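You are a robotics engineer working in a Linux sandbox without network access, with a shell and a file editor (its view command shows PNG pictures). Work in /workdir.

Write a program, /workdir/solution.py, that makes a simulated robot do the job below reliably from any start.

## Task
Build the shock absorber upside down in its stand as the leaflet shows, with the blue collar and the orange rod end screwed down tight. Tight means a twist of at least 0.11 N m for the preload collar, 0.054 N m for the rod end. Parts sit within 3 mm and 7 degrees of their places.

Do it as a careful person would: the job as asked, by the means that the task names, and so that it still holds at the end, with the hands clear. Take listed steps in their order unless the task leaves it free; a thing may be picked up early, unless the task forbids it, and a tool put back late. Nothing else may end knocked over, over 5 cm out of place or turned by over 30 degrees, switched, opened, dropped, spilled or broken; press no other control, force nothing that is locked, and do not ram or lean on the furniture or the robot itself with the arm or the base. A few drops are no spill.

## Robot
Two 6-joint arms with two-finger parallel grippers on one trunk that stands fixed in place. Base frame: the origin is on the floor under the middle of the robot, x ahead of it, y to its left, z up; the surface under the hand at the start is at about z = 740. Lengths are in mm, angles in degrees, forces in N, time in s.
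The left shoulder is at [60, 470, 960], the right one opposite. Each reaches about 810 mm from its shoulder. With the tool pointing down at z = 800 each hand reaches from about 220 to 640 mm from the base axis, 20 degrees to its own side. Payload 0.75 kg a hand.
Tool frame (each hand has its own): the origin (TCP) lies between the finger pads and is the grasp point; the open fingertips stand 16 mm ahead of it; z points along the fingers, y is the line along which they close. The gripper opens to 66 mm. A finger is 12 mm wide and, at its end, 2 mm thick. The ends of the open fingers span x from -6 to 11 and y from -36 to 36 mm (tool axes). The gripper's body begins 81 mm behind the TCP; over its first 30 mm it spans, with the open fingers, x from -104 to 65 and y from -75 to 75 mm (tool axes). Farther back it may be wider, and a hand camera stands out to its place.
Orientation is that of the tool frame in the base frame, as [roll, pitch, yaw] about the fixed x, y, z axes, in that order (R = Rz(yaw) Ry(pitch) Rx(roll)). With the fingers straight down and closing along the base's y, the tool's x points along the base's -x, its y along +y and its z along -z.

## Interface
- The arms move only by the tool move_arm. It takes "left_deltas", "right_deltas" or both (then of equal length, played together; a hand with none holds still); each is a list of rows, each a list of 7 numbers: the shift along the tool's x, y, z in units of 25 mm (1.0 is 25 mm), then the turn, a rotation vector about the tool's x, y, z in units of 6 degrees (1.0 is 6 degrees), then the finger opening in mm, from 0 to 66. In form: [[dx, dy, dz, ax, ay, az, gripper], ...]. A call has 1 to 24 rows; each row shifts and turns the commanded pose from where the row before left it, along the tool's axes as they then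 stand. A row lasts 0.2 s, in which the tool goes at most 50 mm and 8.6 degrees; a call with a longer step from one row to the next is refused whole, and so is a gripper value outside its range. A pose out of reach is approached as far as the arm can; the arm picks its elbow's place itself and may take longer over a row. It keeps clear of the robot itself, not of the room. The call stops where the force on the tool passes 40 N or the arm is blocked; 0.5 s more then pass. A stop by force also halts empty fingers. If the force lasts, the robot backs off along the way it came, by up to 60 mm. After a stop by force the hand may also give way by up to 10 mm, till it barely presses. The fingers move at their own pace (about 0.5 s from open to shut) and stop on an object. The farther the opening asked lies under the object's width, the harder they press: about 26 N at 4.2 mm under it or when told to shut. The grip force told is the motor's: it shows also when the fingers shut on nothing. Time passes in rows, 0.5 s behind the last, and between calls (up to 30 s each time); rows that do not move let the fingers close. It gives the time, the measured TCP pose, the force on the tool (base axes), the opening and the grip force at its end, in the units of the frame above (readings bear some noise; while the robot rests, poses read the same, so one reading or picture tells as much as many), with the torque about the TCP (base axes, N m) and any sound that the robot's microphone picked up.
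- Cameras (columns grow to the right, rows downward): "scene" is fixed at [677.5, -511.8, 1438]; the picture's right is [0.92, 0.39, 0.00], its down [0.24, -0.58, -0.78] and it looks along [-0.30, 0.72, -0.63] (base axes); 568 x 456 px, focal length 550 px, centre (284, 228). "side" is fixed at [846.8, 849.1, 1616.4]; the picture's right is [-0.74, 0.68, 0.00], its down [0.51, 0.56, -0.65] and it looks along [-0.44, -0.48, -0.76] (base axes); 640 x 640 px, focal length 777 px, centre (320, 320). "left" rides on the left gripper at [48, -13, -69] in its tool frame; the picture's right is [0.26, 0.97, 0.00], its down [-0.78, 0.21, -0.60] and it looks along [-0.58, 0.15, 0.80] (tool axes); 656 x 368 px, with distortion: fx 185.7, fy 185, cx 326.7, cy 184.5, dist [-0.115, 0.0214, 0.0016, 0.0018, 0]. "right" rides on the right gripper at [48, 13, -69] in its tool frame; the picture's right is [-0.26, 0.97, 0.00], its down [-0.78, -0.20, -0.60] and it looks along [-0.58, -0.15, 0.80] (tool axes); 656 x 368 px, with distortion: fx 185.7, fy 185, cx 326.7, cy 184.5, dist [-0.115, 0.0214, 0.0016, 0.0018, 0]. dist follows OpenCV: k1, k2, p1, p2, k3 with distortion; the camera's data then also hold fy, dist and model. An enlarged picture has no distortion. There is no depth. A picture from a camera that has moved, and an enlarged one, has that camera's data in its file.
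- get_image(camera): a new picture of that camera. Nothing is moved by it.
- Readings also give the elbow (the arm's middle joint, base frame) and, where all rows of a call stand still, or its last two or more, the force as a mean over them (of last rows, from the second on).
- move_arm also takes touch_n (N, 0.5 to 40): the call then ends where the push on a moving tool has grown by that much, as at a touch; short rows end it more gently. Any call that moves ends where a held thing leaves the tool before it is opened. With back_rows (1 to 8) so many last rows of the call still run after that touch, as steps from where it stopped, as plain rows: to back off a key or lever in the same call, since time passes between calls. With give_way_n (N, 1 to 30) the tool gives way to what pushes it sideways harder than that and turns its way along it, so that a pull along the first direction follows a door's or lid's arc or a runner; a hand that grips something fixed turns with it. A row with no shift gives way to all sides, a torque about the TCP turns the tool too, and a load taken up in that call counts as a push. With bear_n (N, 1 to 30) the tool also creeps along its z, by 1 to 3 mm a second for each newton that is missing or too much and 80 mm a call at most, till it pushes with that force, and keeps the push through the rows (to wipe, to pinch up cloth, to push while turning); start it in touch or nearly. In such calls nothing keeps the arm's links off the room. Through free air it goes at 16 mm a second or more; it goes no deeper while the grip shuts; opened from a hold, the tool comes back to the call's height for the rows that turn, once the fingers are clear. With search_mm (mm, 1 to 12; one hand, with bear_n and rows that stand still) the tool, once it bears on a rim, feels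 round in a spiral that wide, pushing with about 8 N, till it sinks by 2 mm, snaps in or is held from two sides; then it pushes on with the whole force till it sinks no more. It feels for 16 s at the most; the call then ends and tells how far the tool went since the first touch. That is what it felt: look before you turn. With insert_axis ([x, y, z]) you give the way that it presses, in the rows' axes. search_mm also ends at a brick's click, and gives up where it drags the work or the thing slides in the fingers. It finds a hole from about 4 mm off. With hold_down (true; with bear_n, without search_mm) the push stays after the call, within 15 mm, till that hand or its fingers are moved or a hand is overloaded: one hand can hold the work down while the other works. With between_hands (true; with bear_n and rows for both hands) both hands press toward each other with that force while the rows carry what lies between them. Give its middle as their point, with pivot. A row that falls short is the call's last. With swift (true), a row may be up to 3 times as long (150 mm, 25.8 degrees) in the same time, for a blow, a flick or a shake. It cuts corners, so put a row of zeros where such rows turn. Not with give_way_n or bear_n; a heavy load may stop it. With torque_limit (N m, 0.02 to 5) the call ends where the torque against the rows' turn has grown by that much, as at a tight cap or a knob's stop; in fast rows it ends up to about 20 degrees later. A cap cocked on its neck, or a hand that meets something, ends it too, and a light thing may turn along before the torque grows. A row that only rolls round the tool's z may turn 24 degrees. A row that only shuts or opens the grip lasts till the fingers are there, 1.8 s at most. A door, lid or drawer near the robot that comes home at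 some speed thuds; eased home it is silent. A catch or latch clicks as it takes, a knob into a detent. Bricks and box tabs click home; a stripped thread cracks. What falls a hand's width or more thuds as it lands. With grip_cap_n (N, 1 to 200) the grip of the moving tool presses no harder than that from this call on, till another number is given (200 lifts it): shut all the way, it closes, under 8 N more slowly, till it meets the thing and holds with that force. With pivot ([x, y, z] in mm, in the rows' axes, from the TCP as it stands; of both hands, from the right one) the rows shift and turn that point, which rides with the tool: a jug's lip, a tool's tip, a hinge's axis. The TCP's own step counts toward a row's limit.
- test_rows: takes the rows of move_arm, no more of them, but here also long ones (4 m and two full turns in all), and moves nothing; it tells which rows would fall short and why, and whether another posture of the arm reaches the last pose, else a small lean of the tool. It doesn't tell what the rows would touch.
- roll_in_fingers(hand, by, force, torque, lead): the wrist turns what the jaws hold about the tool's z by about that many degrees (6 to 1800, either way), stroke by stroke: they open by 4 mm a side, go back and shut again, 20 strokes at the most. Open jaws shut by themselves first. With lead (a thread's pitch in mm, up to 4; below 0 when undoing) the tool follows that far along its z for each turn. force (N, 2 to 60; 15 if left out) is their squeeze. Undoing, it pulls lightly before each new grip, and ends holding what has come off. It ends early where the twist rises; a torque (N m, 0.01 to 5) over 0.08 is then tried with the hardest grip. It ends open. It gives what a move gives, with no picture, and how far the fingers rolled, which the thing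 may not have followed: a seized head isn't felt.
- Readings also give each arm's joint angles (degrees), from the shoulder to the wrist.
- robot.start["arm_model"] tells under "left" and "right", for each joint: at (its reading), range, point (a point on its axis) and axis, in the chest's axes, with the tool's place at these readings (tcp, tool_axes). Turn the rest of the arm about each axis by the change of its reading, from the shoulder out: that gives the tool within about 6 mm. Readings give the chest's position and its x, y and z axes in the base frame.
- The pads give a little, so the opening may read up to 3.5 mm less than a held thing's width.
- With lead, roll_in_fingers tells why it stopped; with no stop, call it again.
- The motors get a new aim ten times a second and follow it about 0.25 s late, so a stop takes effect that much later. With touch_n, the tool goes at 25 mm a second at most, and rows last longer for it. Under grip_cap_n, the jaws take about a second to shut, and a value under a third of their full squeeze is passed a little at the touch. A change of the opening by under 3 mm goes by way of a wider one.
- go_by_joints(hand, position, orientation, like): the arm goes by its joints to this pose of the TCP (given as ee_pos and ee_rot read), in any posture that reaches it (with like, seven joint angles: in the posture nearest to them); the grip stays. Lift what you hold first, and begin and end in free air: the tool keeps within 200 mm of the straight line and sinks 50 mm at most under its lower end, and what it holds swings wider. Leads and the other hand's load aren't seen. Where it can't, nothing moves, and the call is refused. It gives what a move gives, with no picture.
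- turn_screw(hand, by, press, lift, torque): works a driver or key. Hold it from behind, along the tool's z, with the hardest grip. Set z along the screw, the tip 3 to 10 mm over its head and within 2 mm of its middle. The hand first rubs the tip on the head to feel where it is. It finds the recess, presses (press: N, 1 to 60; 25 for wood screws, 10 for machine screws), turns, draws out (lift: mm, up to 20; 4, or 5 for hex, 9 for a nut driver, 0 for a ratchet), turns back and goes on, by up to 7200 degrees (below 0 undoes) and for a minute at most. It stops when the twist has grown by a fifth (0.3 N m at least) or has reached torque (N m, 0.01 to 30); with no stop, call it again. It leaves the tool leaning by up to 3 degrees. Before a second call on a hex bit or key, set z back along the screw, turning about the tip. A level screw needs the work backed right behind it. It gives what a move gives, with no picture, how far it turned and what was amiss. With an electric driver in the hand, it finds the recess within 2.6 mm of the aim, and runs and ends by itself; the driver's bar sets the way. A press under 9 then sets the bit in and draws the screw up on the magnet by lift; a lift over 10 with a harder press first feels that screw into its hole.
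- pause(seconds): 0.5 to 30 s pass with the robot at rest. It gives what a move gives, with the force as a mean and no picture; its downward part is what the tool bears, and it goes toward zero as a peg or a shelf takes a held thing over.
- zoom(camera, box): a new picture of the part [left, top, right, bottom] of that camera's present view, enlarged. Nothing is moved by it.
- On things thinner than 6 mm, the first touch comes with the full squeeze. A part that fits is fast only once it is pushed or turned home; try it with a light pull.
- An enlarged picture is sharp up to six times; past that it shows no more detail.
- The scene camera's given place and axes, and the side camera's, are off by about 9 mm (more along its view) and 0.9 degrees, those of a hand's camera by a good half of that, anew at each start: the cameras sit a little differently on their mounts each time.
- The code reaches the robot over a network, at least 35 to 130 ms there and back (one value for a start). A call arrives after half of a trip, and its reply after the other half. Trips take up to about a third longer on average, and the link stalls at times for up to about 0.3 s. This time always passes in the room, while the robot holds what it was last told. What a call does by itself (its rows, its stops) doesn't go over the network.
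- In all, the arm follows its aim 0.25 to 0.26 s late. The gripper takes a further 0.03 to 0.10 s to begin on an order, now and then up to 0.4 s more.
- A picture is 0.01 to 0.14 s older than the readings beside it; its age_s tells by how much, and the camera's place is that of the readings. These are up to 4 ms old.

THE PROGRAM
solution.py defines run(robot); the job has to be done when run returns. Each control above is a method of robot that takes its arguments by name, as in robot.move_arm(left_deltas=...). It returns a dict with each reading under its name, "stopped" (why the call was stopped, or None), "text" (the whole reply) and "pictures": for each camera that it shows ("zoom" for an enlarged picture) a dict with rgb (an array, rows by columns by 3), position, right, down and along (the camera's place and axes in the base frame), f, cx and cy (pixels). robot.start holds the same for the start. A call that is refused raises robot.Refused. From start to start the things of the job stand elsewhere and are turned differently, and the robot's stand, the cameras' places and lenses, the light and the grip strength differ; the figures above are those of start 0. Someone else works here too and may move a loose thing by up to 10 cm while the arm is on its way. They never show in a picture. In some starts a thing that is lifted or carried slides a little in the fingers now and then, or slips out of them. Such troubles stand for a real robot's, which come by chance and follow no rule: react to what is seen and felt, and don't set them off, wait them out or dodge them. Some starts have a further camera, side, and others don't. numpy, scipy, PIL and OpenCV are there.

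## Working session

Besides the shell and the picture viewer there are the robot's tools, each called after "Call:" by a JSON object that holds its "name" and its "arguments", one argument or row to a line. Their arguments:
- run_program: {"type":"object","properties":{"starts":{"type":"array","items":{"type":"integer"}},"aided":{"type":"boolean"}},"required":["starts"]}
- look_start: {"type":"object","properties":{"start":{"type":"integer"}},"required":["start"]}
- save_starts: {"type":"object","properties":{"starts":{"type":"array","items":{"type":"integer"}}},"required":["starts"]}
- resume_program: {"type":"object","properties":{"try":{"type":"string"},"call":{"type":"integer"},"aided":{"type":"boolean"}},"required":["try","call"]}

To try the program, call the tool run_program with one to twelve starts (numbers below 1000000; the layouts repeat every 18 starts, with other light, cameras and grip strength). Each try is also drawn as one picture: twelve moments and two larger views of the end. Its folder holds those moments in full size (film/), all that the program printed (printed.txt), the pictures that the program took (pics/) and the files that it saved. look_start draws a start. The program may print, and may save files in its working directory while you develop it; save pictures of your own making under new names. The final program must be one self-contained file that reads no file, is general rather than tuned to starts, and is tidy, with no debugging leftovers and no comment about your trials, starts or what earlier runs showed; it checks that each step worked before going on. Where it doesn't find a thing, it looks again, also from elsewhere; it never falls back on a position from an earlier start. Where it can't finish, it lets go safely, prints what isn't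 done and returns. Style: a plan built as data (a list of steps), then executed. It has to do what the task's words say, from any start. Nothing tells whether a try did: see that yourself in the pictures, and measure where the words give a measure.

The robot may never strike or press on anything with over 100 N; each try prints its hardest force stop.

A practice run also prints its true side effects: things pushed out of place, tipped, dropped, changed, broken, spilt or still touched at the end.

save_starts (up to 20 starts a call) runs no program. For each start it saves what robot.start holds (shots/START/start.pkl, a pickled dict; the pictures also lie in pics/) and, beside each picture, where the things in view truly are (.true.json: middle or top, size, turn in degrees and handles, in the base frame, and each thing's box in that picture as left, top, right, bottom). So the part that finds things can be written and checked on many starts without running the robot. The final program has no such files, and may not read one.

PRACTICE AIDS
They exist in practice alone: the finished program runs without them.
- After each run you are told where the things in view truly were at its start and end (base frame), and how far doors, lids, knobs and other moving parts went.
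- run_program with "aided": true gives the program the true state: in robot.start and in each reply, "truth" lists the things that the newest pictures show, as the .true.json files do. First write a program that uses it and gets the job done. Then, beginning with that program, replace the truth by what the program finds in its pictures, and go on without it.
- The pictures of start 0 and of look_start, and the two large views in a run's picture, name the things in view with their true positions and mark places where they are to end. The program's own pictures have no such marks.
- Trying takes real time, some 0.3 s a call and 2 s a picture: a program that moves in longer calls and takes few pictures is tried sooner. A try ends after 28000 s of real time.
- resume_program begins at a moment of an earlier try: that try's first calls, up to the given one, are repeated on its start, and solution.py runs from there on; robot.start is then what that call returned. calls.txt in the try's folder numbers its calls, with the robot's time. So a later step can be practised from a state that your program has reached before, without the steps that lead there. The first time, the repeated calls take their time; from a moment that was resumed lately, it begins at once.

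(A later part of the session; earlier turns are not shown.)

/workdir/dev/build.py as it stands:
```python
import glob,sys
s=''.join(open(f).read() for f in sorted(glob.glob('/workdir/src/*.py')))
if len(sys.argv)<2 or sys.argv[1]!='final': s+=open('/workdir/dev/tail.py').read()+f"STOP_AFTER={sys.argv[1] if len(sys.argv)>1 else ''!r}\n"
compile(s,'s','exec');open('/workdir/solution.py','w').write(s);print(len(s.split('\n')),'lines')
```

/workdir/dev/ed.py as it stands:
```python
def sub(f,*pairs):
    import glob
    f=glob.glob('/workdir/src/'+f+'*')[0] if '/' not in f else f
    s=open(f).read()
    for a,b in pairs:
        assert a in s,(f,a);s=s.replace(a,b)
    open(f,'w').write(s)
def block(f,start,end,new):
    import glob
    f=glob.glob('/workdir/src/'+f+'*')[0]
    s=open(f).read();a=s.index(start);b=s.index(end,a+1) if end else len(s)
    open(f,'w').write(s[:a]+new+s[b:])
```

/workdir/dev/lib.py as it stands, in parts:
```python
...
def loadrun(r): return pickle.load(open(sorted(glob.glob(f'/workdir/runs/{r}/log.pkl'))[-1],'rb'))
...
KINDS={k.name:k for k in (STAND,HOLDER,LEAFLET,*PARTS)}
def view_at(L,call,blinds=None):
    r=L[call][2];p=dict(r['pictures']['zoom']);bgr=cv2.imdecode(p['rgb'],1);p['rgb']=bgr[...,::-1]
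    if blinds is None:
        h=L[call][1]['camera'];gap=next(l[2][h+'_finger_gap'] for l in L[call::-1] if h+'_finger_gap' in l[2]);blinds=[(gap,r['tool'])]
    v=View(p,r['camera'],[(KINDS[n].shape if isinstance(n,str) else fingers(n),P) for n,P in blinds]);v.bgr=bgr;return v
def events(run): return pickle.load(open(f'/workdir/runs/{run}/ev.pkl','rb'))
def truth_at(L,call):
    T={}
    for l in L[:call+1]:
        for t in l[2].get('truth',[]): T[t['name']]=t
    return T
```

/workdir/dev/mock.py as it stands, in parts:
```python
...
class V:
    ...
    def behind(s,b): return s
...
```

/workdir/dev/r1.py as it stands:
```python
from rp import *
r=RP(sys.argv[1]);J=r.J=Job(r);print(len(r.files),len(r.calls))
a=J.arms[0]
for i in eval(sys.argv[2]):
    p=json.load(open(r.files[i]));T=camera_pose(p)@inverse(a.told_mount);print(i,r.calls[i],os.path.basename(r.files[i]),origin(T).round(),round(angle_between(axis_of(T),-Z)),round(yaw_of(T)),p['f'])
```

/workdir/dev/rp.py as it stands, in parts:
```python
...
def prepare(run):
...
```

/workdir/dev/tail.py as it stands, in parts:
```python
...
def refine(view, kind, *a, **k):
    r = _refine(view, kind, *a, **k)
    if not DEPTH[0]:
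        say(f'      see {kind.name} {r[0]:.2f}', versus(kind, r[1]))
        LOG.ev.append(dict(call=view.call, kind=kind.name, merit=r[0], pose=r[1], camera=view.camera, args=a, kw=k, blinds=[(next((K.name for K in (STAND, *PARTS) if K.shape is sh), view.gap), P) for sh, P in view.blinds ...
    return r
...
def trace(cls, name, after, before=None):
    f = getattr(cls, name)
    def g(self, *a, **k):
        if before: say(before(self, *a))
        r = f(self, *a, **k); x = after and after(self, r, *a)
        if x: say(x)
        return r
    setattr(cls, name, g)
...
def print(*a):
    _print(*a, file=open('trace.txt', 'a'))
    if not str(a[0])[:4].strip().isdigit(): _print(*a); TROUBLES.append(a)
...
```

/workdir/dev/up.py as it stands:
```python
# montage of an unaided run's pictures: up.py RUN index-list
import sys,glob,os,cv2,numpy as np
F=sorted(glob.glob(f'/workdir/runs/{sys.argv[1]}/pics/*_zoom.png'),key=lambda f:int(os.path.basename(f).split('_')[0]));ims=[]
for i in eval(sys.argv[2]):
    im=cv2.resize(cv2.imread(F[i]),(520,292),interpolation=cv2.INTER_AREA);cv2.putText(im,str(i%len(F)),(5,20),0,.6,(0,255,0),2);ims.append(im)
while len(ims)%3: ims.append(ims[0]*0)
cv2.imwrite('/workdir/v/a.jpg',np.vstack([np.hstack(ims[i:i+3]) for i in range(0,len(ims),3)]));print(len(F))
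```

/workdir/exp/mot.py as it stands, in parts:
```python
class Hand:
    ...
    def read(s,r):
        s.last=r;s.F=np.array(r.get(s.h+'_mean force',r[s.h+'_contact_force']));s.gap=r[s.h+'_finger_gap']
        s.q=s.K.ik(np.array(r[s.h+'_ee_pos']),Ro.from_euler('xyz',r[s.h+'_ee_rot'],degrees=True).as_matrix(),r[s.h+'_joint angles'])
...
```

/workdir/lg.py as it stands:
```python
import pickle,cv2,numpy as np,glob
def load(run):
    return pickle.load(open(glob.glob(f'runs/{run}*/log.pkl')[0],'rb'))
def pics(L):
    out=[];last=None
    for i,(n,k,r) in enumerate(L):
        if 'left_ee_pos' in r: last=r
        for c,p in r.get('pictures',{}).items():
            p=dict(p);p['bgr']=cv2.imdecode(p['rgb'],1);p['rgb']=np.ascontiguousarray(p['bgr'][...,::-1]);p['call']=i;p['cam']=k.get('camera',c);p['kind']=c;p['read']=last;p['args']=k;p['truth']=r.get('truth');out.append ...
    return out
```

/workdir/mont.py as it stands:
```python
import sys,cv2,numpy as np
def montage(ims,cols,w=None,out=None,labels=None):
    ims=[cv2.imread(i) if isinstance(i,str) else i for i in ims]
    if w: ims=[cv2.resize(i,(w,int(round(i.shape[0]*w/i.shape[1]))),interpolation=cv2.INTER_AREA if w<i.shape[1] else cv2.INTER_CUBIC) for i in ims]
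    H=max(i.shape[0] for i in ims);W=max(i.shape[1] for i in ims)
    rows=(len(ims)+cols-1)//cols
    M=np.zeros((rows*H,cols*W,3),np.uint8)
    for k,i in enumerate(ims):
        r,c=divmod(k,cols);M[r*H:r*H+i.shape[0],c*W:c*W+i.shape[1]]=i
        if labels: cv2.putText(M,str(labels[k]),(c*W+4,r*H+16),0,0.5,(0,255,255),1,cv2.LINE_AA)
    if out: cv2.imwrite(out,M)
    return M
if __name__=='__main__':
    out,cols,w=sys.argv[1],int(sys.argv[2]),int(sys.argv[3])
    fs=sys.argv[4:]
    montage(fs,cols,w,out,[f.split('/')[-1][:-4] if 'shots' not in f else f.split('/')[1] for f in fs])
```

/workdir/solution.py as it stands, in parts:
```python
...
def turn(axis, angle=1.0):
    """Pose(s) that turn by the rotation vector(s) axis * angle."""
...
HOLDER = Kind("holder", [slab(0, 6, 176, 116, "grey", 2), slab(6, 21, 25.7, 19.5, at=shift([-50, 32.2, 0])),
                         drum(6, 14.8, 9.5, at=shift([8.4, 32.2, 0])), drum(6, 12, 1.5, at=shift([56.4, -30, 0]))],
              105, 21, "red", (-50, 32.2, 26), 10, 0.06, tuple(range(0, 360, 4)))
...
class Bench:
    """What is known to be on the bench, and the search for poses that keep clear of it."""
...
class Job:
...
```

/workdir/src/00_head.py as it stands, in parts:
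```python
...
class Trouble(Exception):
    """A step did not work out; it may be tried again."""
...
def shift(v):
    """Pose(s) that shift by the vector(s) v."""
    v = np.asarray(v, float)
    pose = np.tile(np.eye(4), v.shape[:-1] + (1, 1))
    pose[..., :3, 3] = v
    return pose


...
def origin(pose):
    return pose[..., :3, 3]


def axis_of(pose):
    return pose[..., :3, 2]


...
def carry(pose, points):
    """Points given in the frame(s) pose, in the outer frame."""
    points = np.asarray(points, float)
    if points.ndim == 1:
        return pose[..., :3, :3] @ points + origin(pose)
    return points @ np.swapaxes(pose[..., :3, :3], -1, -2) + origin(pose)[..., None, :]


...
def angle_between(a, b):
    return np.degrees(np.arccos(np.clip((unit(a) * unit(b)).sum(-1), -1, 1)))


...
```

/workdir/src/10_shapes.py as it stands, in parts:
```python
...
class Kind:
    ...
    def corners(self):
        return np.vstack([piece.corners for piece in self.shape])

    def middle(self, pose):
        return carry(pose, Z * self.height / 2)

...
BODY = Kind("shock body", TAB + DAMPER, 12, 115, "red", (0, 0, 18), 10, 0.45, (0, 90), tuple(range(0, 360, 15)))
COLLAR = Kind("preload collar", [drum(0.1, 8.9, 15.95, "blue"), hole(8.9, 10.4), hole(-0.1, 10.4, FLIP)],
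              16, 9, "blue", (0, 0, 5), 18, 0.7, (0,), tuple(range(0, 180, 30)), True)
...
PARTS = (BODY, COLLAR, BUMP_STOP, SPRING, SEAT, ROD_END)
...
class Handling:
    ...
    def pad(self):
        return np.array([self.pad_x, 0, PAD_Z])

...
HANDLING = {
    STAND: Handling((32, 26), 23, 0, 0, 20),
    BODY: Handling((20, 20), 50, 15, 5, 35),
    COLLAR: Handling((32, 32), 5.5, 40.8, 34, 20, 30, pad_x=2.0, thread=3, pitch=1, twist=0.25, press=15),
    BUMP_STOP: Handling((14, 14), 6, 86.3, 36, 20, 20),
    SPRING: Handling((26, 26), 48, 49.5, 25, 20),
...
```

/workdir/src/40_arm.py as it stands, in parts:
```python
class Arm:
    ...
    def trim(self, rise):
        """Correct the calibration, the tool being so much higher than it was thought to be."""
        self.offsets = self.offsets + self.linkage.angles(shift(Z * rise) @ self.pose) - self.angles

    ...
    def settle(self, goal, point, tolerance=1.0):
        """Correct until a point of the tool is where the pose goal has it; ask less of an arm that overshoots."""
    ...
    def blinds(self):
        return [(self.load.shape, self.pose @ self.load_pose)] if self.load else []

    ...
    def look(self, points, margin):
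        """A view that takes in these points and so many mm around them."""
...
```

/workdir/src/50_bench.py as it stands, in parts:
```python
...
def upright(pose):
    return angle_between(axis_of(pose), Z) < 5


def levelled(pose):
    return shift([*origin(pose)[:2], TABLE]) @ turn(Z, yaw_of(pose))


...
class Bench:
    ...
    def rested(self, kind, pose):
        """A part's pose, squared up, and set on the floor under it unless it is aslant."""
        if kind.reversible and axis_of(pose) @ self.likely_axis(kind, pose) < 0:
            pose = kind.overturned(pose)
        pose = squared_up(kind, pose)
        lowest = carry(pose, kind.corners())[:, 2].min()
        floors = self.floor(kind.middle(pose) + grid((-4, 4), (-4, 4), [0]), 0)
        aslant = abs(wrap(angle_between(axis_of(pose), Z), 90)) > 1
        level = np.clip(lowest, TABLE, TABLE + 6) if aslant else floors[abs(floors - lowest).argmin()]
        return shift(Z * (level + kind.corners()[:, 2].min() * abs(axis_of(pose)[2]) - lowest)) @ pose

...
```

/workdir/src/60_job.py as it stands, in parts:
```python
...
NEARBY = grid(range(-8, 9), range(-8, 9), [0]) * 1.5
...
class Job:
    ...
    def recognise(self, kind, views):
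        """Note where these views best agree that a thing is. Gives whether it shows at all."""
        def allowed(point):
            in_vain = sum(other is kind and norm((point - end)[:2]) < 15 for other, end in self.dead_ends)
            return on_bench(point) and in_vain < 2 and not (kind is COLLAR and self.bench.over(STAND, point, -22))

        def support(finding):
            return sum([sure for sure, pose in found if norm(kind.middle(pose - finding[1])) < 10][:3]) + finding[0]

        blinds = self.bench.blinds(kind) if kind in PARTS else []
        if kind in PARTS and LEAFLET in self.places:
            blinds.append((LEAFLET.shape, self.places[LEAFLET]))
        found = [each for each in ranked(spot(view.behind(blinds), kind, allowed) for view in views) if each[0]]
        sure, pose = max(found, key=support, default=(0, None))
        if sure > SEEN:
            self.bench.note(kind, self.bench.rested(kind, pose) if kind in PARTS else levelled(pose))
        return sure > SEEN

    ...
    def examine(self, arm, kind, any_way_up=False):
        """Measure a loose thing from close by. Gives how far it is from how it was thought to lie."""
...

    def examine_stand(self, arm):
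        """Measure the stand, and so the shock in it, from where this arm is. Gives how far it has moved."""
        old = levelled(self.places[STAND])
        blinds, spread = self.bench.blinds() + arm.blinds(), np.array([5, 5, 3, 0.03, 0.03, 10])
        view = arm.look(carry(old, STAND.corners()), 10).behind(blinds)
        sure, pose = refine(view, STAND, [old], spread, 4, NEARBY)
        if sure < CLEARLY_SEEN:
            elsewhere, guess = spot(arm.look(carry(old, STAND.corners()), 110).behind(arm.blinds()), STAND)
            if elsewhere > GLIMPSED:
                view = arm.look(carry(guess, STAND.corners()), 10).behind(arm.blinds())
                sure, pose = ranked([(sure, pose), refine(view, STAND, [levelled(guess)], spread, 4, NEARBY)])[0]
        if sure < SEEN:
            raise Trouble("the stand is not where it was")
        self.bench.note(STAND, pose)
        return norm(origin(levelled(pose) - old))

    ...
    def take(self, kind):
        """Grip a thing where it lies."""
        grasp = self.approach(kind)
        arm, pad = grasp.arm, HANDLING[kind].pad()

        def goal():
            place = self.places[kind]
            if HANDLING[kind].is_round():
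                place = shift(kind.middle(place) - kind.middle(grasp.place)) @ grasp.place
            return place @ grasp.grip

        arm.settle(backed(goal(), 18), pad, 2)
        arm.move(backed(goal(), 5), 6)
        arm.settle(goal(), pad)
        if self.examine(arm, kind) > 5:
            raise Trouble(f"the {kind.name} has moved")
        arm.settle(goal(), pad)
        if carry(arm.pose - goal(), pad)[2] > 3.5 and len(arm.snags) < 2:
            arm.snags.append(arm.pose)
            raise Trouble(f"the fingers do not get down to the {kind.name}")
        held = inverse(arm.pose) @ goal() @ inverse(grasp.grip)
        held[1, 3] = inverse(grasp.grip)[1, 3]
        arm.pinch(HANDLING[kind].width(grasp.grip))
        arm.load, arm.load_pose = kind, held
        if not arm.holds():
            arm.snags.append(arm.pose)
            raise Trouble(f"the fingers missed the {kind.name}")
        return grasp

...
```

View /workdir/v/a.jpg

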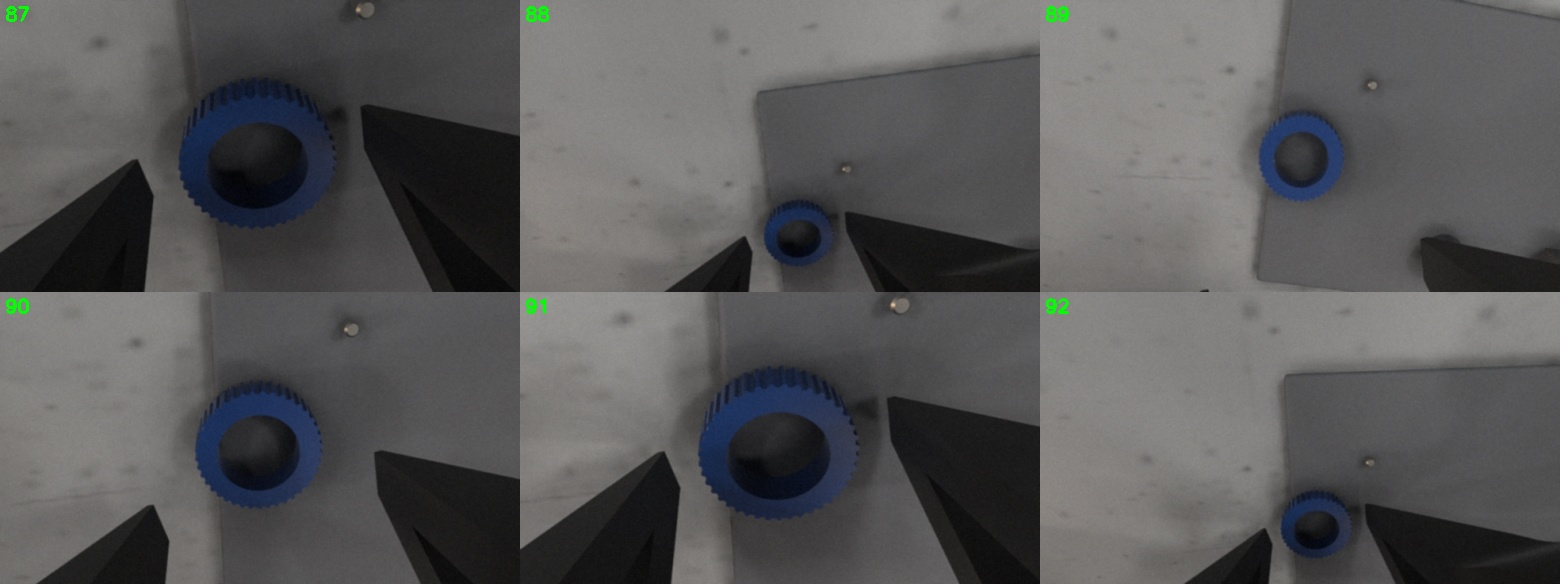

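```bash
cd /workdir/dev; export OMP_NUM_THREADS=1 OPENBLAS_NUM_THREADS=1; python rp.py 037_start203; python r1.py 037_start203 "range(56,72)"; cat > r4.py <<'E'
from rp import *
import lib
r,J,B=prepare('037_start203');a=J.arms[1];a.gap=46
_r=lib.refine
def rf(v,k,g,s,*A,**kw):
    x=_r(v,k,g,s,*A,**kw)
    if x[0]>.15: print('     ',round(x[0],2),k.middle(x[1]),round(angle_between(axis_of(x[1]),Z),1),s)
    return x
lib.refine=rf
for i in list(range(61,69))+list(range(85,93)):
    r.i=i;n=(i-1)%4
    if n==3: continue
    m=J.examine(a,COLLAR,n<2);P=B.places[COLLAR];print(i,'moved',round(m,1),COLLAR.middle(P),round(angle_between(axis_of(P),Z)),'pad',carry(a.pose,HANDLING[COLLAR].pad()))
E
python r4.py | awk '/moved/{print best; print; best="";b=0;next}{if($1>b){b=$1;best=$0}}'
```

```text
84 [array([-0.24, -0.21,  0.44,  3.24,  0.74, -1.7 ]), array([ 1.14,  1.52, -2.2 , -1.01,  0.09,  2.62])]
stand [486.48 148.47 755.  ] 87.00779965553289
holder [506.51 -51.89 750.5 ] -91.5899634814226
leaflet [443.86 500.42 872.5 ] -86.47345571055882
shock body [543.58  -4.77 803.5 ] 88.47406522263005
coil spring [367.54  14.63 772.  ] -46.03115839519886
preload collar [ 506.4  -129.04  750.5 ] -1.7778176967315005
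rod end [351.54  53.41 753.3 ] 51.678341990295756
spring seat [442.45  27.84 750.33] 122.47432262993678
bump stop [394.7  117.54 745.25] 151.87068248587616
93 93
56 134 158_zoom.json [499. 125. 859.] 27 125 485.4
57 138 163_zoom.json [488. 146. 840.] 27 125 295.8
58 150 176_zoom.json [488. 147. 822.] 27 125 295.8
59 157 184_zoom.json [492. 119. 923.] 3 106 525.9
60 158 185_zoom.json [492. 119. 923.] 3 106 561.5
61 163 191_zoom.json [ 502. -133.  853.] 1 -179 586.7
62 166 195_zoom.json [ 503. -141.  801.] 1 160 598.0
63 171 200_zoom.json [ 503. -139.  770.] 2 160 607.4
64 172 201_zoom.json [ 503. -139.  770.] 2 160 270.0
65 175 205_zoom.json [ 503. -141.  861.] 1 168 579.9
66 178 208_zoom.json [ 504. -141.  799.] 1 164 598.0
67 183 214_zoom.json [ 504. -141.  769.] 1 164 607.4
68 184 215_zoom.json [ 504. -141.  769.] 1 164 270.0
69 187 219_zoom.json [ 502. -141.  864.] 1 165 580.5
70 190 222_zoom.json [ 504. -141.  795.] 1 162 599.4
71 194 227_zoom.json [ 503. -140.  769.] 1 162 608.2
      0.82 [ 501.77 -131.49  747.08] 1.5 [ 5  5  1  5  5 15]
61 moved 6.3 [ 501.77 -131.49  750.5 ] 0 pad [ 500.55 -124.18  835.55]
      0.82 [ 501.83 -130.72  746.67] 179.5 [ 5  5  1  5  5 15]
62 moved 3.9 [ 501.83 -130.72  750.5 ] 0 pad [ 502.09 -130.71  783.55]
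      0.94 [ 502.64 -130.8   744.87] 0.4 [ 8  8  4 12 12 10]
63 moved inf [ 502.64 -130.8   750.5 ] 0 pad [ 501.64 -129.32  752.34]
      0.8 [ 502.11 -131.02  747.83] 178.8 [ 5  5  1  5  5 15]
65 moved 2.7 [ 502.11 -131.02  750.5 ] 0 pad [ 501.8  -131.66  844.29]
      0.83 [ 501.89 -130.87  746.5 ] 179.5 [ 5  5  1  5  5 15]
66 moved 4.0 [ 501.89 -130.87  750.5 ] 0 pad [ 503.04 -130.87  780.96]
      0.92 [ 502.56 -130.52  745.17] 0.6 [ 8  8  4 12 12 10]
67 moved inf [ 502.56 -130.52  750.5 ] 0 pad [ 501.86 -130.98  750.61]
      0.8 [ 502.08 -130.93  747.83] 1.5 [ 5  5  1  5  5 15]
85 moved 2.7 [ 502.08 -130.93  750.5 ] 0 pad [ 503.09 -129.9   844.14]
      0.8 [ 501.99 -130.46  746.43] 0.6 [ 5  5  1  5  5 15]
86 moved 4.1 [ 502.01 -130.45  750.5 ] 0 pad [ 500.38 -131.19  778.02]
      0.95 [ 502.99 -130.49  744.64] 0.7 [ 8  8  4 12 12 10]
87 moved inf [ 502.99 -130.49  750.5 ] 0 pad [ 501.43 -131.4   751.83]
      0.8 [ 502.2  -130.99  747.63] 1.3 [ 5  5  1  5  5 15]
89 moved 3.0 [ 502.2  -130.99  750.5 ] 0 pad [ 504.05 -129.82  846.01]
      0.82 [ 502.07 -130.62  746.54] 179.3 [ 5  5  1  5  5 15]
90 moved 4.0 [ 502.07 -130.62  750.5 ] 0 pad [ 502.37 -130.    779.33]
      0.93 [ 502.95 -130.61  744.74] 0.6 [ 8  8  4 12 12 10]
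91 moved inf [ 502.95 -130.61  750.5 ] 0 pad [ 502.77 -130.42  750.38]
```

```bash
cd /workdir/dev; export OMP_NUM_THREADS=1 OPENBLAS_NUM_THREADS=1; cat > gz.py <<'E'
from lib import *
import re
for d in sorted(sum([glob.glob(f'/workdir/runs/{b}') for b in sys.argv[1:]],[])):
    run=d.split('/')[-1]
    if run=='035_start180': continue
    L=loadrun(run);E=events(run);tr=open(d+'/trace.txt').read().split('\n');out=[]
    for i,l in enumerate(tr):
        if ' see ' in l and ' settle ' in tr[i-1] and 'see stand' not in l:
            c=int(l[:4]);es=[e for e in E if e['call']==c and e['pose'] is not None]
            if not es: continue
            e=max(es,key=lambda e:e['merit']);k=KINDS[e['kind']];v=view_at(L,c,e['blinds']);P=e['pose']
            ray=k.middle(P)-origin(v.camera);ray/=ray[2]
            m,Q=refine(v,k,[shift(ray*h)@P for h in (-5,0,5)],np.array([5,5,4,.3,.3,8*(k is not BODY)]),shifts=NEARBY)
            t=next((x.split()[-1] for x in tr[i+1:i+9] if ' trim ' in x),'-')
            out.append(f"{L[c][1]['camera'][0].upper()}{k.name.split()[-1][:3]}{'' if upright(P) else '/'} {e['merit']*100:.0f}>{m*100:.0f} {k.middle(P-Q)[2]:+.1f}({t})")
    print(run[-3:],' '.join(out),flush=True)
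E
python gz.py '036*' > /tmp/a.txt & python gz.py '035*' 033_start151 > /tmp/b.txt; wait; cat /tmp/a.txt /tmp/b.txt
```

```text
108 Lbod 88>89 +0.0(-0.2) Lcol 73>73 -0.1(-0.0) Rsto 88>88 -0.0(-0.6) Lsto 94>94 -0.1(-0.8) Lspr 82>81 +0.1(-0.1) Lsea/ 80>80 -0.0(-) Rend 81>81 +0.1(0.2) Lend 73>75 +0.4(-0.1)
116 Lbod 83>83 -0.0(0.0) Rcol 79>81 +0.1(-0.7) Lcol 76>75 -0.3(-0.6) Lsto/ 81>81 -0.0(-) Lsto 90>88 -0.1(-0.6) Lspr 87>86 -0.1(0.0) Rsea 84>85 +0.1(0.2) Lsea 77>76 -0.0(0.1) Rend 72>72 +0.1(0.3) Lend 69>69 +2.0(-0.2)
147 Lbod 82>83 -0.1(0.1) Rcol/ 77>78 +0.0(-) Lcol 78>78 -0.1(-0.5) Lsto 91>92 -0.1(-0.9) Lspr 85>86 -0.0(-0.2) Rsea 74>74 +0.1(-0.2) Lsea 79>79 -0.0(-0.5) Rend 70>69 +0.9(0.2) Lend 74>76 +0.1(-0.2)
160 Lbod 81>82 -0.0(-0.1) Rcol 81>81 -0.1(-1.0) Lcol 77>78 -0.1(-0.3) Lsto 95>94 -0.0(0.0) Rspr 80>80 +0.1(-0.1) Lspr 81>80 -0.0(-0.2) Rsea 71>72 +0.1(-0.2) Lsea 80>80 -0.0(-0.1) Rend 77>77 +0.4(-0.2) Lend 74>73 -0.1(0.1)
163 Lbod 76>76 -0.0(-0.1) Lcol 79>80 -0.0(-0.4) Lsto 92>93 -0.1(0.1) Lspr/ 78>78 -0.0(-) Lspr 71>73 +0.2(0.7) Rsea 82>82 -0.0(0.0) Lsea 73>74 -0.0(0.2) Rend 81>80 -0.1(-0.3) Lend 77>77 +0.1(0.2)
174 Lbod 84>87 -0.1(-0.2) Lcol 72>73 -0.1(-0.5) Lsto 91>89 +0.1(-0.5) Lspr 78>78 +0.1(0.1) Lsea 72>74 +0.0(-0.5) Lend 76>74 +0.4(0.0)
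179 Lbod 83>84 -0.0(-0.2) Lcol 77>78 +0.0(-0.5) Lsto 87>87 -0.0(-0.6) Rspr 79>80 -0.0(-0.1) Lspr 88>88 +0.0(-0.0) Lsea 80>80 +0.0(0.3) Lend 67>68 +2.5(0.7)
180 Lbod 81>82 -0.3(-0.4) Lcol 73>74 -0.1(-0.7) Rsto 90>90 +0.3(-0.2) Lsto 89>89 -0.2(-0.6) Lspr 82>83 +0.1(-0.0) Lsea/ 80>80 +0.0(-) Rend 67>83 +2.4(-0.1) Lend 70>69 +3.7(-0.2)
189 Lbod 75>75 -0.0(-0.2) Rcol 87>88 -0.1(-0.4) Lcol 81>81 -0.2(-0.7) Lsto 91>88 -0.1(-0.7) Lspr 80>80 +0.0(-0.2) Rsea 69>70 -0.0(0.2) Lsea 74>74 -0.0(-0.5) Rend 77>77 -0.0(0.1) Lend 73>75 +0.2(0.2)
191 Rbod 80>80 -0.0(-0.1) Rcol 49>59 +1.0(0.4) Lcol 76>76 -0.0(-0.3) Lsto 95>94 +0.1(-0.7) Rspr/ 74>75 +0.1(-) Lspr/ 33>59 +3.5(-) Lspr/ 36>61 +3.6(-) Lspr 84>83 +0.3(-0.0) Lsea 72>72 +0.1(0.0) Rend 79>79 +0.1(0.3) Lend 73>74 +0.3(0.3)
193 Rbod 70>72 -0.2(-0.2) Lcol 82>81 -0.1(-0.1) Rsto 90>90 -0.1(-0.8) Lsto 83>82 +0.0(-0.8) Lspr 88>88 -0.0(-0.2) Rsea 70>71 +0.0(0.1) Lsea 93>93 +0.0(-0.2) Lend 74>77 +0.4(-0.3)
194 Rbod 83>84 +0.0(-0.2) Rcol 77>77 -0.1(-0.2) Lcol 77>77 -0.1(-0.3) Lsto 88>88 -0.0(-0.3) Rspr 84>83 +0.0(-0.3) Lspr 88>87 -0.0(0.0) Lsea 72>73 +0.1(-0.6) Rend 79>74 +1.2(1.7) Lend 79>80 +0.1(-0.2)
151 Lbod 80>80 +0.0(-0.3) Lcol 74>74 -0.2(-0.3) Rsto 95>96 +0.0(-0.5) Rsto/ 92>92 -0.0(-) Lsto 93>93 -0.2(-0.6) Lspr 86>85 -0.0(-0.2) Lsea 71>71 +0.1(0.3) Lend 69>69 -0.0(-0.0)
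154 Lbod 84>85 -0.1(-0.1) Lcol/ 76>76 -0.0(-) Rsto 66>87 -2.5(-) Rsto 51>90 -3.8(-) Rsto 56>91 -4.5(-2.4) Lsto 92>91 +0.0(-0.2) Lspr 88>87 -0.1(0.1) Lsea 80>80 -0.0(-0.0) Lend 66>67 +0.1(0.1)
160 Lbod 79>79 -0.0(-0.2) Rcol 79>79 -0.1(-0.3) Lcol 76>78 -0.0(-0.2) Lsto 92>92 +0.1(-0.7) Rspr 81>82 +0.0(-0.1) Lspr 81>83 +0.1(-0.9) Rsea 75>76 +0.0(-0.2) Lsea 77>78 +0.1(0.2) Rend 76>77 +0.1(0.2) Lend 70>70 +0.3(-0.0)
164 Lbod 83>83 -0.0(-0.1) Rcol/ 67>68 +0.1(-) Lcol 71>71 -0.0(-0.1) Rsto 83>83 -0.1(-0.8) Lsto 94>94 -0.1(-0.6) Lspr 81>82 -0.0(-0.0) Rsea 71>71 -0.0(-0.2) Lsea 79>79 +0.0(0.1) Rend 84>84 +0.1(0.1) Lend 74>75 +0.1(-0.6)
165 Lbod 84>83 -0.0(-0.0) Rcol/ 76>78 -0.0(-) Lcol 78>79 -0.1(-0.6) Lsto 89>88 -0.0(-0.9) Lspr 87>86 +0.0(-0.1) Rsea 77>77 -0.0(0.1) Lsea 78>78 +0.0(0.2) Rend 80>82 +0.4(-0.1) Lend 78>77 +0.2(-0.3)
166 Lbod 77>78 +0.0(-0.5) Lcol 78>78 +0.0(-0.3) Rsto 89>89 +0.0(-0.7) Lsto 92>93 -0.0(-0.8) Lspr 77>79 +0.1(-0.1) Lsea 87>87 +0.0(-0.3) Rend 79>81 +0.2(0.2) Lend 80>76 +0.4(-1.2)
167 Lbod 81>81 -0.0(-0.0) Rcol 76>77 +0.2(-0.2) Lcol 78>78 +0.2(-0.1) Lsto 94>95 -0.0(0.2) Lspr 84>86 -0.0(-0.1) Lsea/ 82>82 +0.0(-) Lend 81>79 +0.3(0.1)
168 Lbod 84>84 -0.0(-0.2) Lcol 74>73 -0.2(-0.4) Lsto 89>89 -0.0(-0.4) Lspr 91>91 -0.0(-0.2) Lsea 87>87 +0.1(-0.1) Rend 75>75 +0.0(0.1) Lend 76>77 -0.3(-0.2)
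174 Lbod 84>85 -0.0(0.1) Lcol 73>73 -0.1(-0.3) Lsto 89>84 +0.1(-0.9) Lspr 71>76 +0.5(0.3) Lsea 67>67 +1.1(-0.3) Lend 76>75 +0.3(-0.1)
177 Rbod 79>82 -0.5(-0.3) Lcol 77>76 -0.1(-0.3) Lsto 95>95 -0.0(-0.4) Lspr 90>90 +0.0(-0.8) Rsea 73>73 -0.0(0.2) Lsea 78>78 +0.0(0.0) Lend 77>76 +2.1(0.1)
179 Lbod 85>85 -0.0(-1.7) Rcol 69>68 +0.1(-0.0) Lcol 77>78 +0.1(-0.2) Lsto 90>90 +0.1(-0.4) Rspr 83>83 +0.0(0.1) Lspr 84>84 +0.1(-0.3) Lsea 80>81 +0.1(-0.7) Lend 64>65 +4.0(-0.0)
187 Lbod 80>81 -0.0(0.1) Lcol 71>72 -0.1(-0.1) Rsto 84>84 +0.3(-1.1) Lsto 92>91 -0.2(-0.0) Lspr 81>81 -0.0(-0.3) Lsea 72>73 +0.0(-0.3) Lend 72>73 +0.1(-0.2)
```

```bash
cd /workdir/dev; cat > gz2.py <<'E'
import glob,re,sys,numpy as np
for d in sorted(sum([glob.glob(f'/workdir/runs/{b}') for b in sys.argv[1:]],[])):
    if d.endswith('035_start180'): continue
    tr=open(d+'/trace.txt').read().split('\n');out=[];h='';big=0
    for i,l in enumerate(tr):
        if ' travel ' in l: h=l.split()[2][0].upper()
        m=re.match(r'\s*(\d+)\s+see (.*?) (\d\.\d\d) \[(.*?)\] y(\S+) t(\S+) \| err \[(.*?)\]',l)
        if m and ' settle ' in tr[i-1] and 'see stand' not in l:
            z=float(m[7].split()[2]);out.append(f"{h}{m[2].split()[-1][:3]}{z:+.1f}");big=max(big,abs(z))
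    if big>2.4: print(d[-3:],'L',int(d[-3:])%18,*out)
E
python gz2.py '030*' '033*' '034*' '035*' '036*'
```

```text
137 L 11 Rbod-3.2 Rcol-5.2 Lcol+1.0 Lsto+0.3 Rspr-3.1 Lspr-0.8 Lsea-0.5 Rend-0.5 Lend-0.1
147 L 3 Lbod+2.4 Rcol+0.1 Lcol+2.6 Lsto+2.0 Lspr+0.9 Rsea-1.1 Lsea+1.2 Rend-0.4 Lend+0.3
158 L 14 Rbod+0.7 Rcol+1.6 Lcol+0.3 Lsto-0.5 Rspr-0.3 Lspr-2.2 Lsea-2.5 Rend+0.1 Lend-1.1
171 L 9 Lbod+0.8 Rcol+0.1 Lcol+1.0 Lsto+1.3 Lspr+0.9 Rsea+2.7 Rsea+2.7 Rsea+2.9 Rsea+2.8 Rsea+2.6 Rsea+2.6
154 L 10 Lbod+0.5 Lcol-0.0 Rsto+3.0 Rsto+1.6 Rsto+1.0 Lsto+0.4 Lspr+0.6 Lsea+0.2 Lend-0.1
```

```bash
cd /workdir/dev; export OMP_NUM_THREADS=1 OPENBLAS_NUM_THREADS=1; cat > /tmp/e.py <<'E'
from ed import *
sub('50',('''        """A part's pose, squared up, and set on the floor under it unless it is aslant."""
''','''        """A thing's pose, squared up, and set on the floor under it unless it is aslant."""
        if kind not in PARTS:
            return levelled(pose)
'''))
sub('60',('''self.bench.rested(kind, pose) if kind in PARTS else levelled(pose))''','''self.bench.rested(kind, pose))'''),
('''    def examine_stand(self, arm):
''','''    def gauge_height(self, arm, kind):
        """Correct an arm's idea of its own height by how large a thing between its open fingers looks."""
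        place = self.bench.rested(kind, self.places[kind])
        view = arm.look(carry(place, kind.corners()), 14).behind(self.bench.blinds(kind))
        ray = kind.middle(place) - origin(view.camera)
        guesses = shift(np.outer(range(-8, 9, 4), ray / ray[2])) @ place
        sure, pose = refine(view, kind, guesses, np.array([5, 5, 4, 0.3, 0.3, 5]), shifts=NEARBY)
        error = kind.middle(place - pose)[2]
        if sure > 0.7 and 2.5 < abs(error) < 12:
            arm.trim(error)

    def examine_stand(self, arm):
'''),
('''        if self.examine(arm, kind) > 5:
            raise Trouble(f"the {kind.name} has moved")
        arm.settle(goal(), pad)
        if carry(arm.pose - goal(), pad)[2] > 3.5 and len(arm.snags) < 2:
            arm.snags.append(arm.pose)
            raise Trouble(f"the fingers do not get down to the {kind.name}")
''','''        stayed = self.examine(arm, kind) <= 5
        if stayed:
            arm.settle(goal(), pad)
        if not stayed or (carry(arm.pose - goal(), pad)[2] > 3.5 and len(arm.snags) < 2):
            arm.snags.append(arm.pose)
            self.gauge_height(arm, kind)
            raise Trouble(f"the {kind.name} does not lie between the fingers as expected")
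'''))
E
PYTHONPATH=. python /tmp/e.py; cat > r5.py <<'E'
from rp import *
import lib
r,J,B=prepare('037_start203');a=J.arms[1];a.gap=46
_r=lib.refine;S=[]
def rf(v,k,g,s,*A,**kw):
    x=_r(v,k,g,s,*A,**kw);S.append(round(x[0],2));return x
lib.refine=rf
for i in list(range(61,73)):
    r.i=i;n=(i-1)%4;S.clear()
    if i==64: r.i=63;z=origin(a.pose)[2];J.gauge_height(a,COLLAR);print('trim',origin(a.pose)[2]-z,S)
    if n==3: continue
    m=J.examine(a,COLLAR,n<2);P=B.places[COLLAR];print(i,'moved',round(m,1),COLLAR.middle(P),max(S))
E
python r5.py; python r1.py 037_start202 "range(44,110)" | awk '{printf "%s | ", $0} NR%2==0{print ""}' | sed 's/[0-9]*_zoom.json//g'
```

```text
61 moved 6.3 [ 501.77 -131.49  750.5 ] 0.82
62 moved 3.9 [ 501.83 -130.72  750.5 ] 0.82
63 moved inf [ 502.64 -130.8   750.5 ] 0.94
trim 4.1157217556392425 [np.float64(0.78)]
65 moved 1.0 [ 502.28 -131.32  750.5 ] 0.87
66 moved 0.6 [ 501.82 -131.    750.5 ] 0.84
67 moved 0.4 [ 501.78 -130.59  750.61] 0.78
69 moved 1.1 [ 502.12 -131.19  750.5 ] 0.85
70 moved 0.4 [ 501.82 -130.97  750.5 ] 0.81
71 moved 0.3 [ 501.65 -130.69  750.51] 0.79
237 237 | 44 82  [ 430.  124. 1047.] 15 168 321.8 | 
45 84  [439. 120. 863.] 2 78 390.5 | 46 87  [441. 124. 798.] 8 78 276.5 | 
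47 95  [444. 126. 774.] 8 78 232.5 | 48 103  [456.  85. 845.] 8 78 399.3 | 
49 105  [460. -12. 891.] 26 135 480.3 | 50 106  [460. -12. 891.] 26 135 383.6 | 
51 109  [480. -31. 837.] 26 137 271.2 | 52 114  [486. -38. 810.] 26 137 209.8 | 
53 116  [486. -38. 809.] 26 137 218.5 | 54 121  [485. -38. 845.] 26 136 218.5 | 
55 126  [449.  83. 916.] 2 68 493.0 | 56 127  [449.  83. 916.] 2 68 555.9 | 
57 130  [482. 108. 925.] 3 -152 476.6 | 58 131  [482. 108. 925.] 3 -152 556.5 | 
59 133  [477.  85. 923.] 2 138 533.8 | 60 134  [477.  85. 923.] 2 138 556.5 | 
61 137  [ 299.  142. 1048.] 3 167 318.8 | 62 138  [ 299.  142. 1048.] 3 167 321.8 | 
63 140  [ 378.  106. 1045.] 4 168 318.8 | 64 141  [ 378.  106. 1045.] 4 168 321.8 | 
65 143  [ 431.  121. 1046.] 15 168 318.8 | 66 144  [ 431.  121. 1046.] 15 168 321.8 | 
67 149  [ 307. -150. 1039.] 4 168 318.8 | 68 150  [ 307. -150. 1040.] 4 168 321.8 | 
69 152  [ 388. -116. 1044.] 6 167 318.8 | 70 153  [ 388. -116. 1044.] 6 167 321.8 | 
71 155  [ 432. -132. 1046.] 16 167 318.8 | 72 156  [ 432. -132. 1046.] 16 167 321.8 | 
73 159  [ 540. -137.  813.] 43 58 425.2 | 74 162  [539. -89. 777.] 38 62 295.1 | 
75 172  [538. -75. 768.] 38 62 264.1 | 76 181  [ 545. -132.  826.] 38 61 432.3 | 
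77 184  [540. -91. 775.] 38 62 291.3 | 78 194  [538. -75. 767.] 38 62 261.6 | 
79 206  [ 533. -131.  823.] 39 66 429.3 | 80 209  [536. -93. 771.] 38 65 277.0 | 
81 217  [539. -74. 768.] 38 65 265.6 | 82 229  [ 536. -134.  823.] 39 66 427.4 | 
83 232  [537. -90. 771.] 38 66 277.6 | 84 240  [539. -74. 768.] 38 66 263.5 | 
85 245  [538. -76. 759.] 38 65 262.4 | 86 250  [538. -76. 794.] 38 65 263.2 | 
87 254  [371.   8. 822.] 50 -83 264.1 | 88 264  [292. -16. 829.] 50 -68 264.3 | 
89 277  [275. -11. 882.] 5 138 589.5 | 90 280  [285.  -7. 833.] 6 139 317.5 | 
91 284  [288. -12. 802.] 5 139 223.2 | 92 287  [287. -10. 801.] 5 139 235.5 | 
93 292  [286. -10. 837.] 5 138 234.3 | 94 295  [472.  78. 856.] 7 123 237.2 | 
95 296  [472.  78. 856.] 7 123 394.9 | 96 301  [465.  98. 837.] 6 124 237.4 | 
97 322  [464.  98. 828.] 6 124 236.4 | 98 325  [472.  78. 854.] 6 115 236.7 | 
99 326  [472.  78. 854.] 6 115 386.3 | 100 330  [463.  99. 836.] 4 115 238.3 | 
101 343  [463.  98. 829.] 5 116 238.3 | 102 346  [479.  79. 856.] 5 131 237.7 | 
103 347  [479.  79. 856.] 5 131 403.5 | 104 352  [463.  98. 835.] 4 131 237.7 | 
105 359  [464.  99. 816.] 4 132 237.7 | 106 364  [450.  79. 924.] 2 68 497.0 | 
107 365  [450.  79. 924.] 2 68 548.0 | 108 367  [524.  64. 855.] 18 107 568.0 | 
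109 371  [518.  46. 784.] 15 -11 600.1 | 
```

View /workdir/runs/037_start202/film.png

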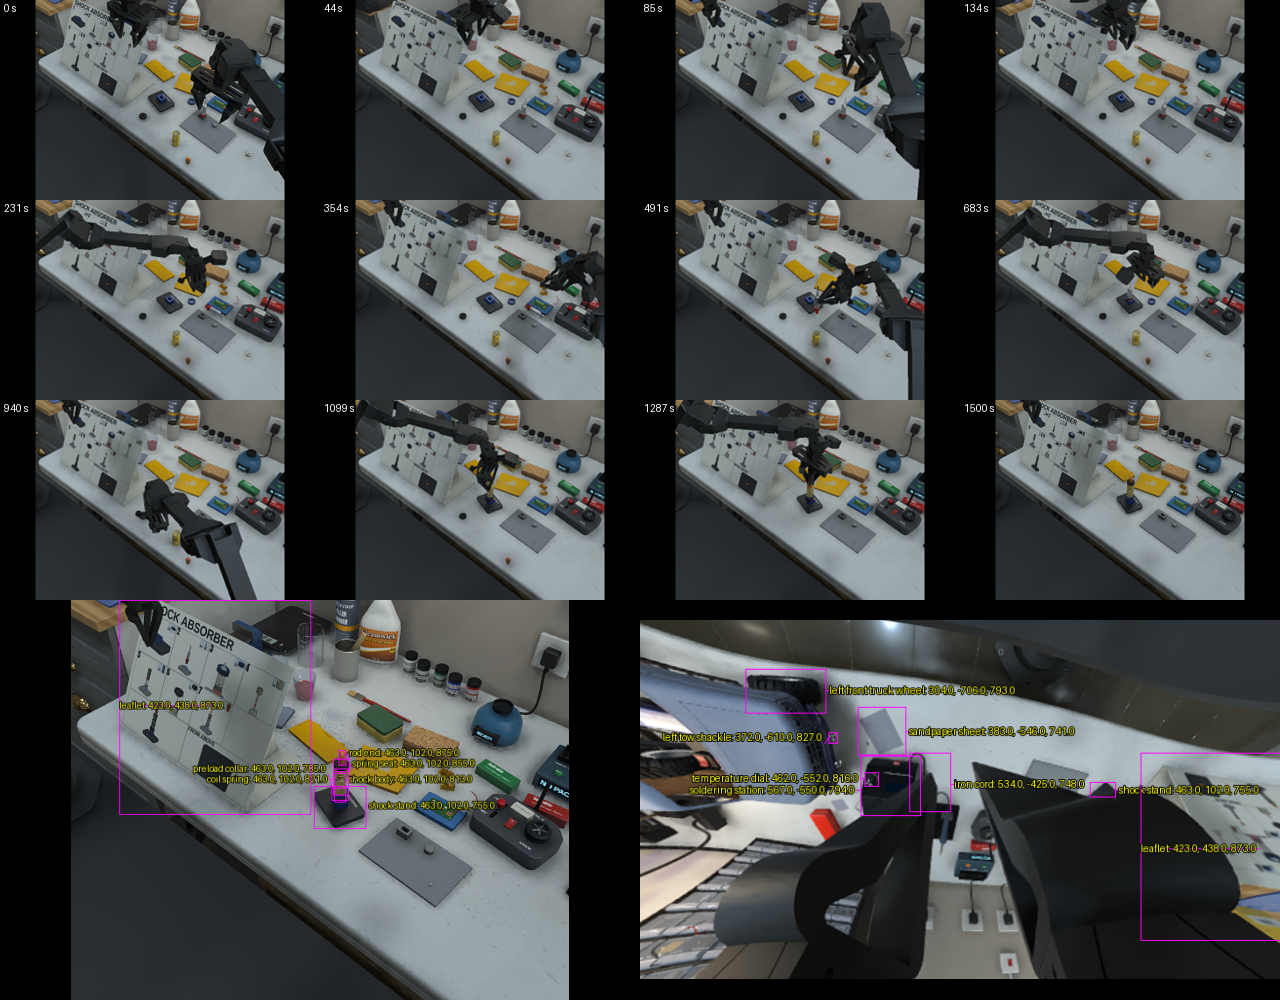

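```bash
cd /workdir/dev; export OMP_NUM_THREADS=1 OPENBLAS_NUM_THREADS=1; cat > /tmp/e.py <<'E'
from ed import *
sub('60',('''        error = kind.middle(place - pose)[2]
        if sure > 0.7 and 2.5 < abs(error) < 12:
''','''        as_it_is = refine(view, kind, [place], np.array([5, 5, 0, 0.3, 0.3, 5]), shifts=NEARBY)[0]
        error = kind.middle(place - pose)[2]
        if sure > max(0.62, as_it_is + 0.1) and 2.5 < abs(error) < 12:
'''))
E
PYTHONPATH=. python /tmp/e.py; python r5.py; cat > r6.py <<'E'
from lib import *
for run,h,cs in (('035_start154','right',None),('030_start137','right',None),('036_start191',None,None),('036_start180',None,None)):
    L=loadrun(run);E=events(run);tr=open(f'/workdir/runs/{run}/trace.txt').read().split('\n');out=[]
    for i,l in enumerate(tr):
        if ' see ' in l and ' settle ' in tr[i-1]:
            c=int(l[:4]);e=max([e for e in E if e['call']==c and e['pose'] is not None],key=lambda e:e['merit']);k=KINDS[e['kind']];v=view_at(L,c,e['blinds'])
            J=Job.__new__(Job);J.bench=Bench();J.places=J.bench.places;J.places[k]=e['pose'];t=truth_at(L,c);H=t['shock parts holder'];d=k.middle(e['pose'])-t[{'stand':'shock stand'}.get(k.name,k.name)]['centre']
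            J.places[HOLDER]=levelled(shift(H['centre']+d)@turn(Z,H['yaw']));T=[]
            A=type('A',(),dict(look=lambda s,*a:v,trim=lambda s,x:T.append(round(x,1))))();J.gauge_height(A,k);out.append(f"{L[c][1]['camera'][0].upper()}{k.name.split()[-1][:3]}{T[0] if T else ''}")
    print(run,*out)
E
python r6.py; python build.py final; python lint.py | grep -v unused; python mock.py "(17,)"; cp -r ../src ../snap/src038; cp ../solution.py ../snap/final038.py
```

```text
61 moved 6.3 [ 501.77 -131.49  750.5 ] 0.82
62 moved 3.9 [ 501.83 -130.72  750.5 ] 0.82
63 moved inf [ 502.64 -130.8   750.5 ] 0.94
trim 4.1157217556392425 [np.float64(0.78), np.float64(0.18)]
65 moved 1.0 [ 502.28 -131.32  750.5 ] 0.87
66 moved 0.6 [ 501.82 -131.    750.5 ] 0.84
67 moved 0.4 [ 501.78 -130.59  750.61] 0.78
69 moved 1.1 [ 502.12 -131.19  750.5 ] 0.85
70 moved 0.4 [ 501.82 -130.97  750.5 ] 0.81
71 moved 0.3 [ 501.65 -130.69  750.51] 0.79
035_start154 Lbod Lcol Rsto-5.2 Rsto-5.1 Rsto-5.1 Lsto Lspr Lsea Lend
030_start137 Rbod2.8 Rcol Lcol Lsto Rspr7.2 Lspr Lsea Rend4.0 Lend
036_start191 Rbod Rcol Lcol Lsto Rspr Lspr Lspr Lspr Lsea Rend Lend
036_start180 Lbod Lcol Rsto Lsto Lspr Lsea Rend3.3 Lend
2007 lines
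17 ok calls 326 rows 2025 cpu 41 detours [114]
```

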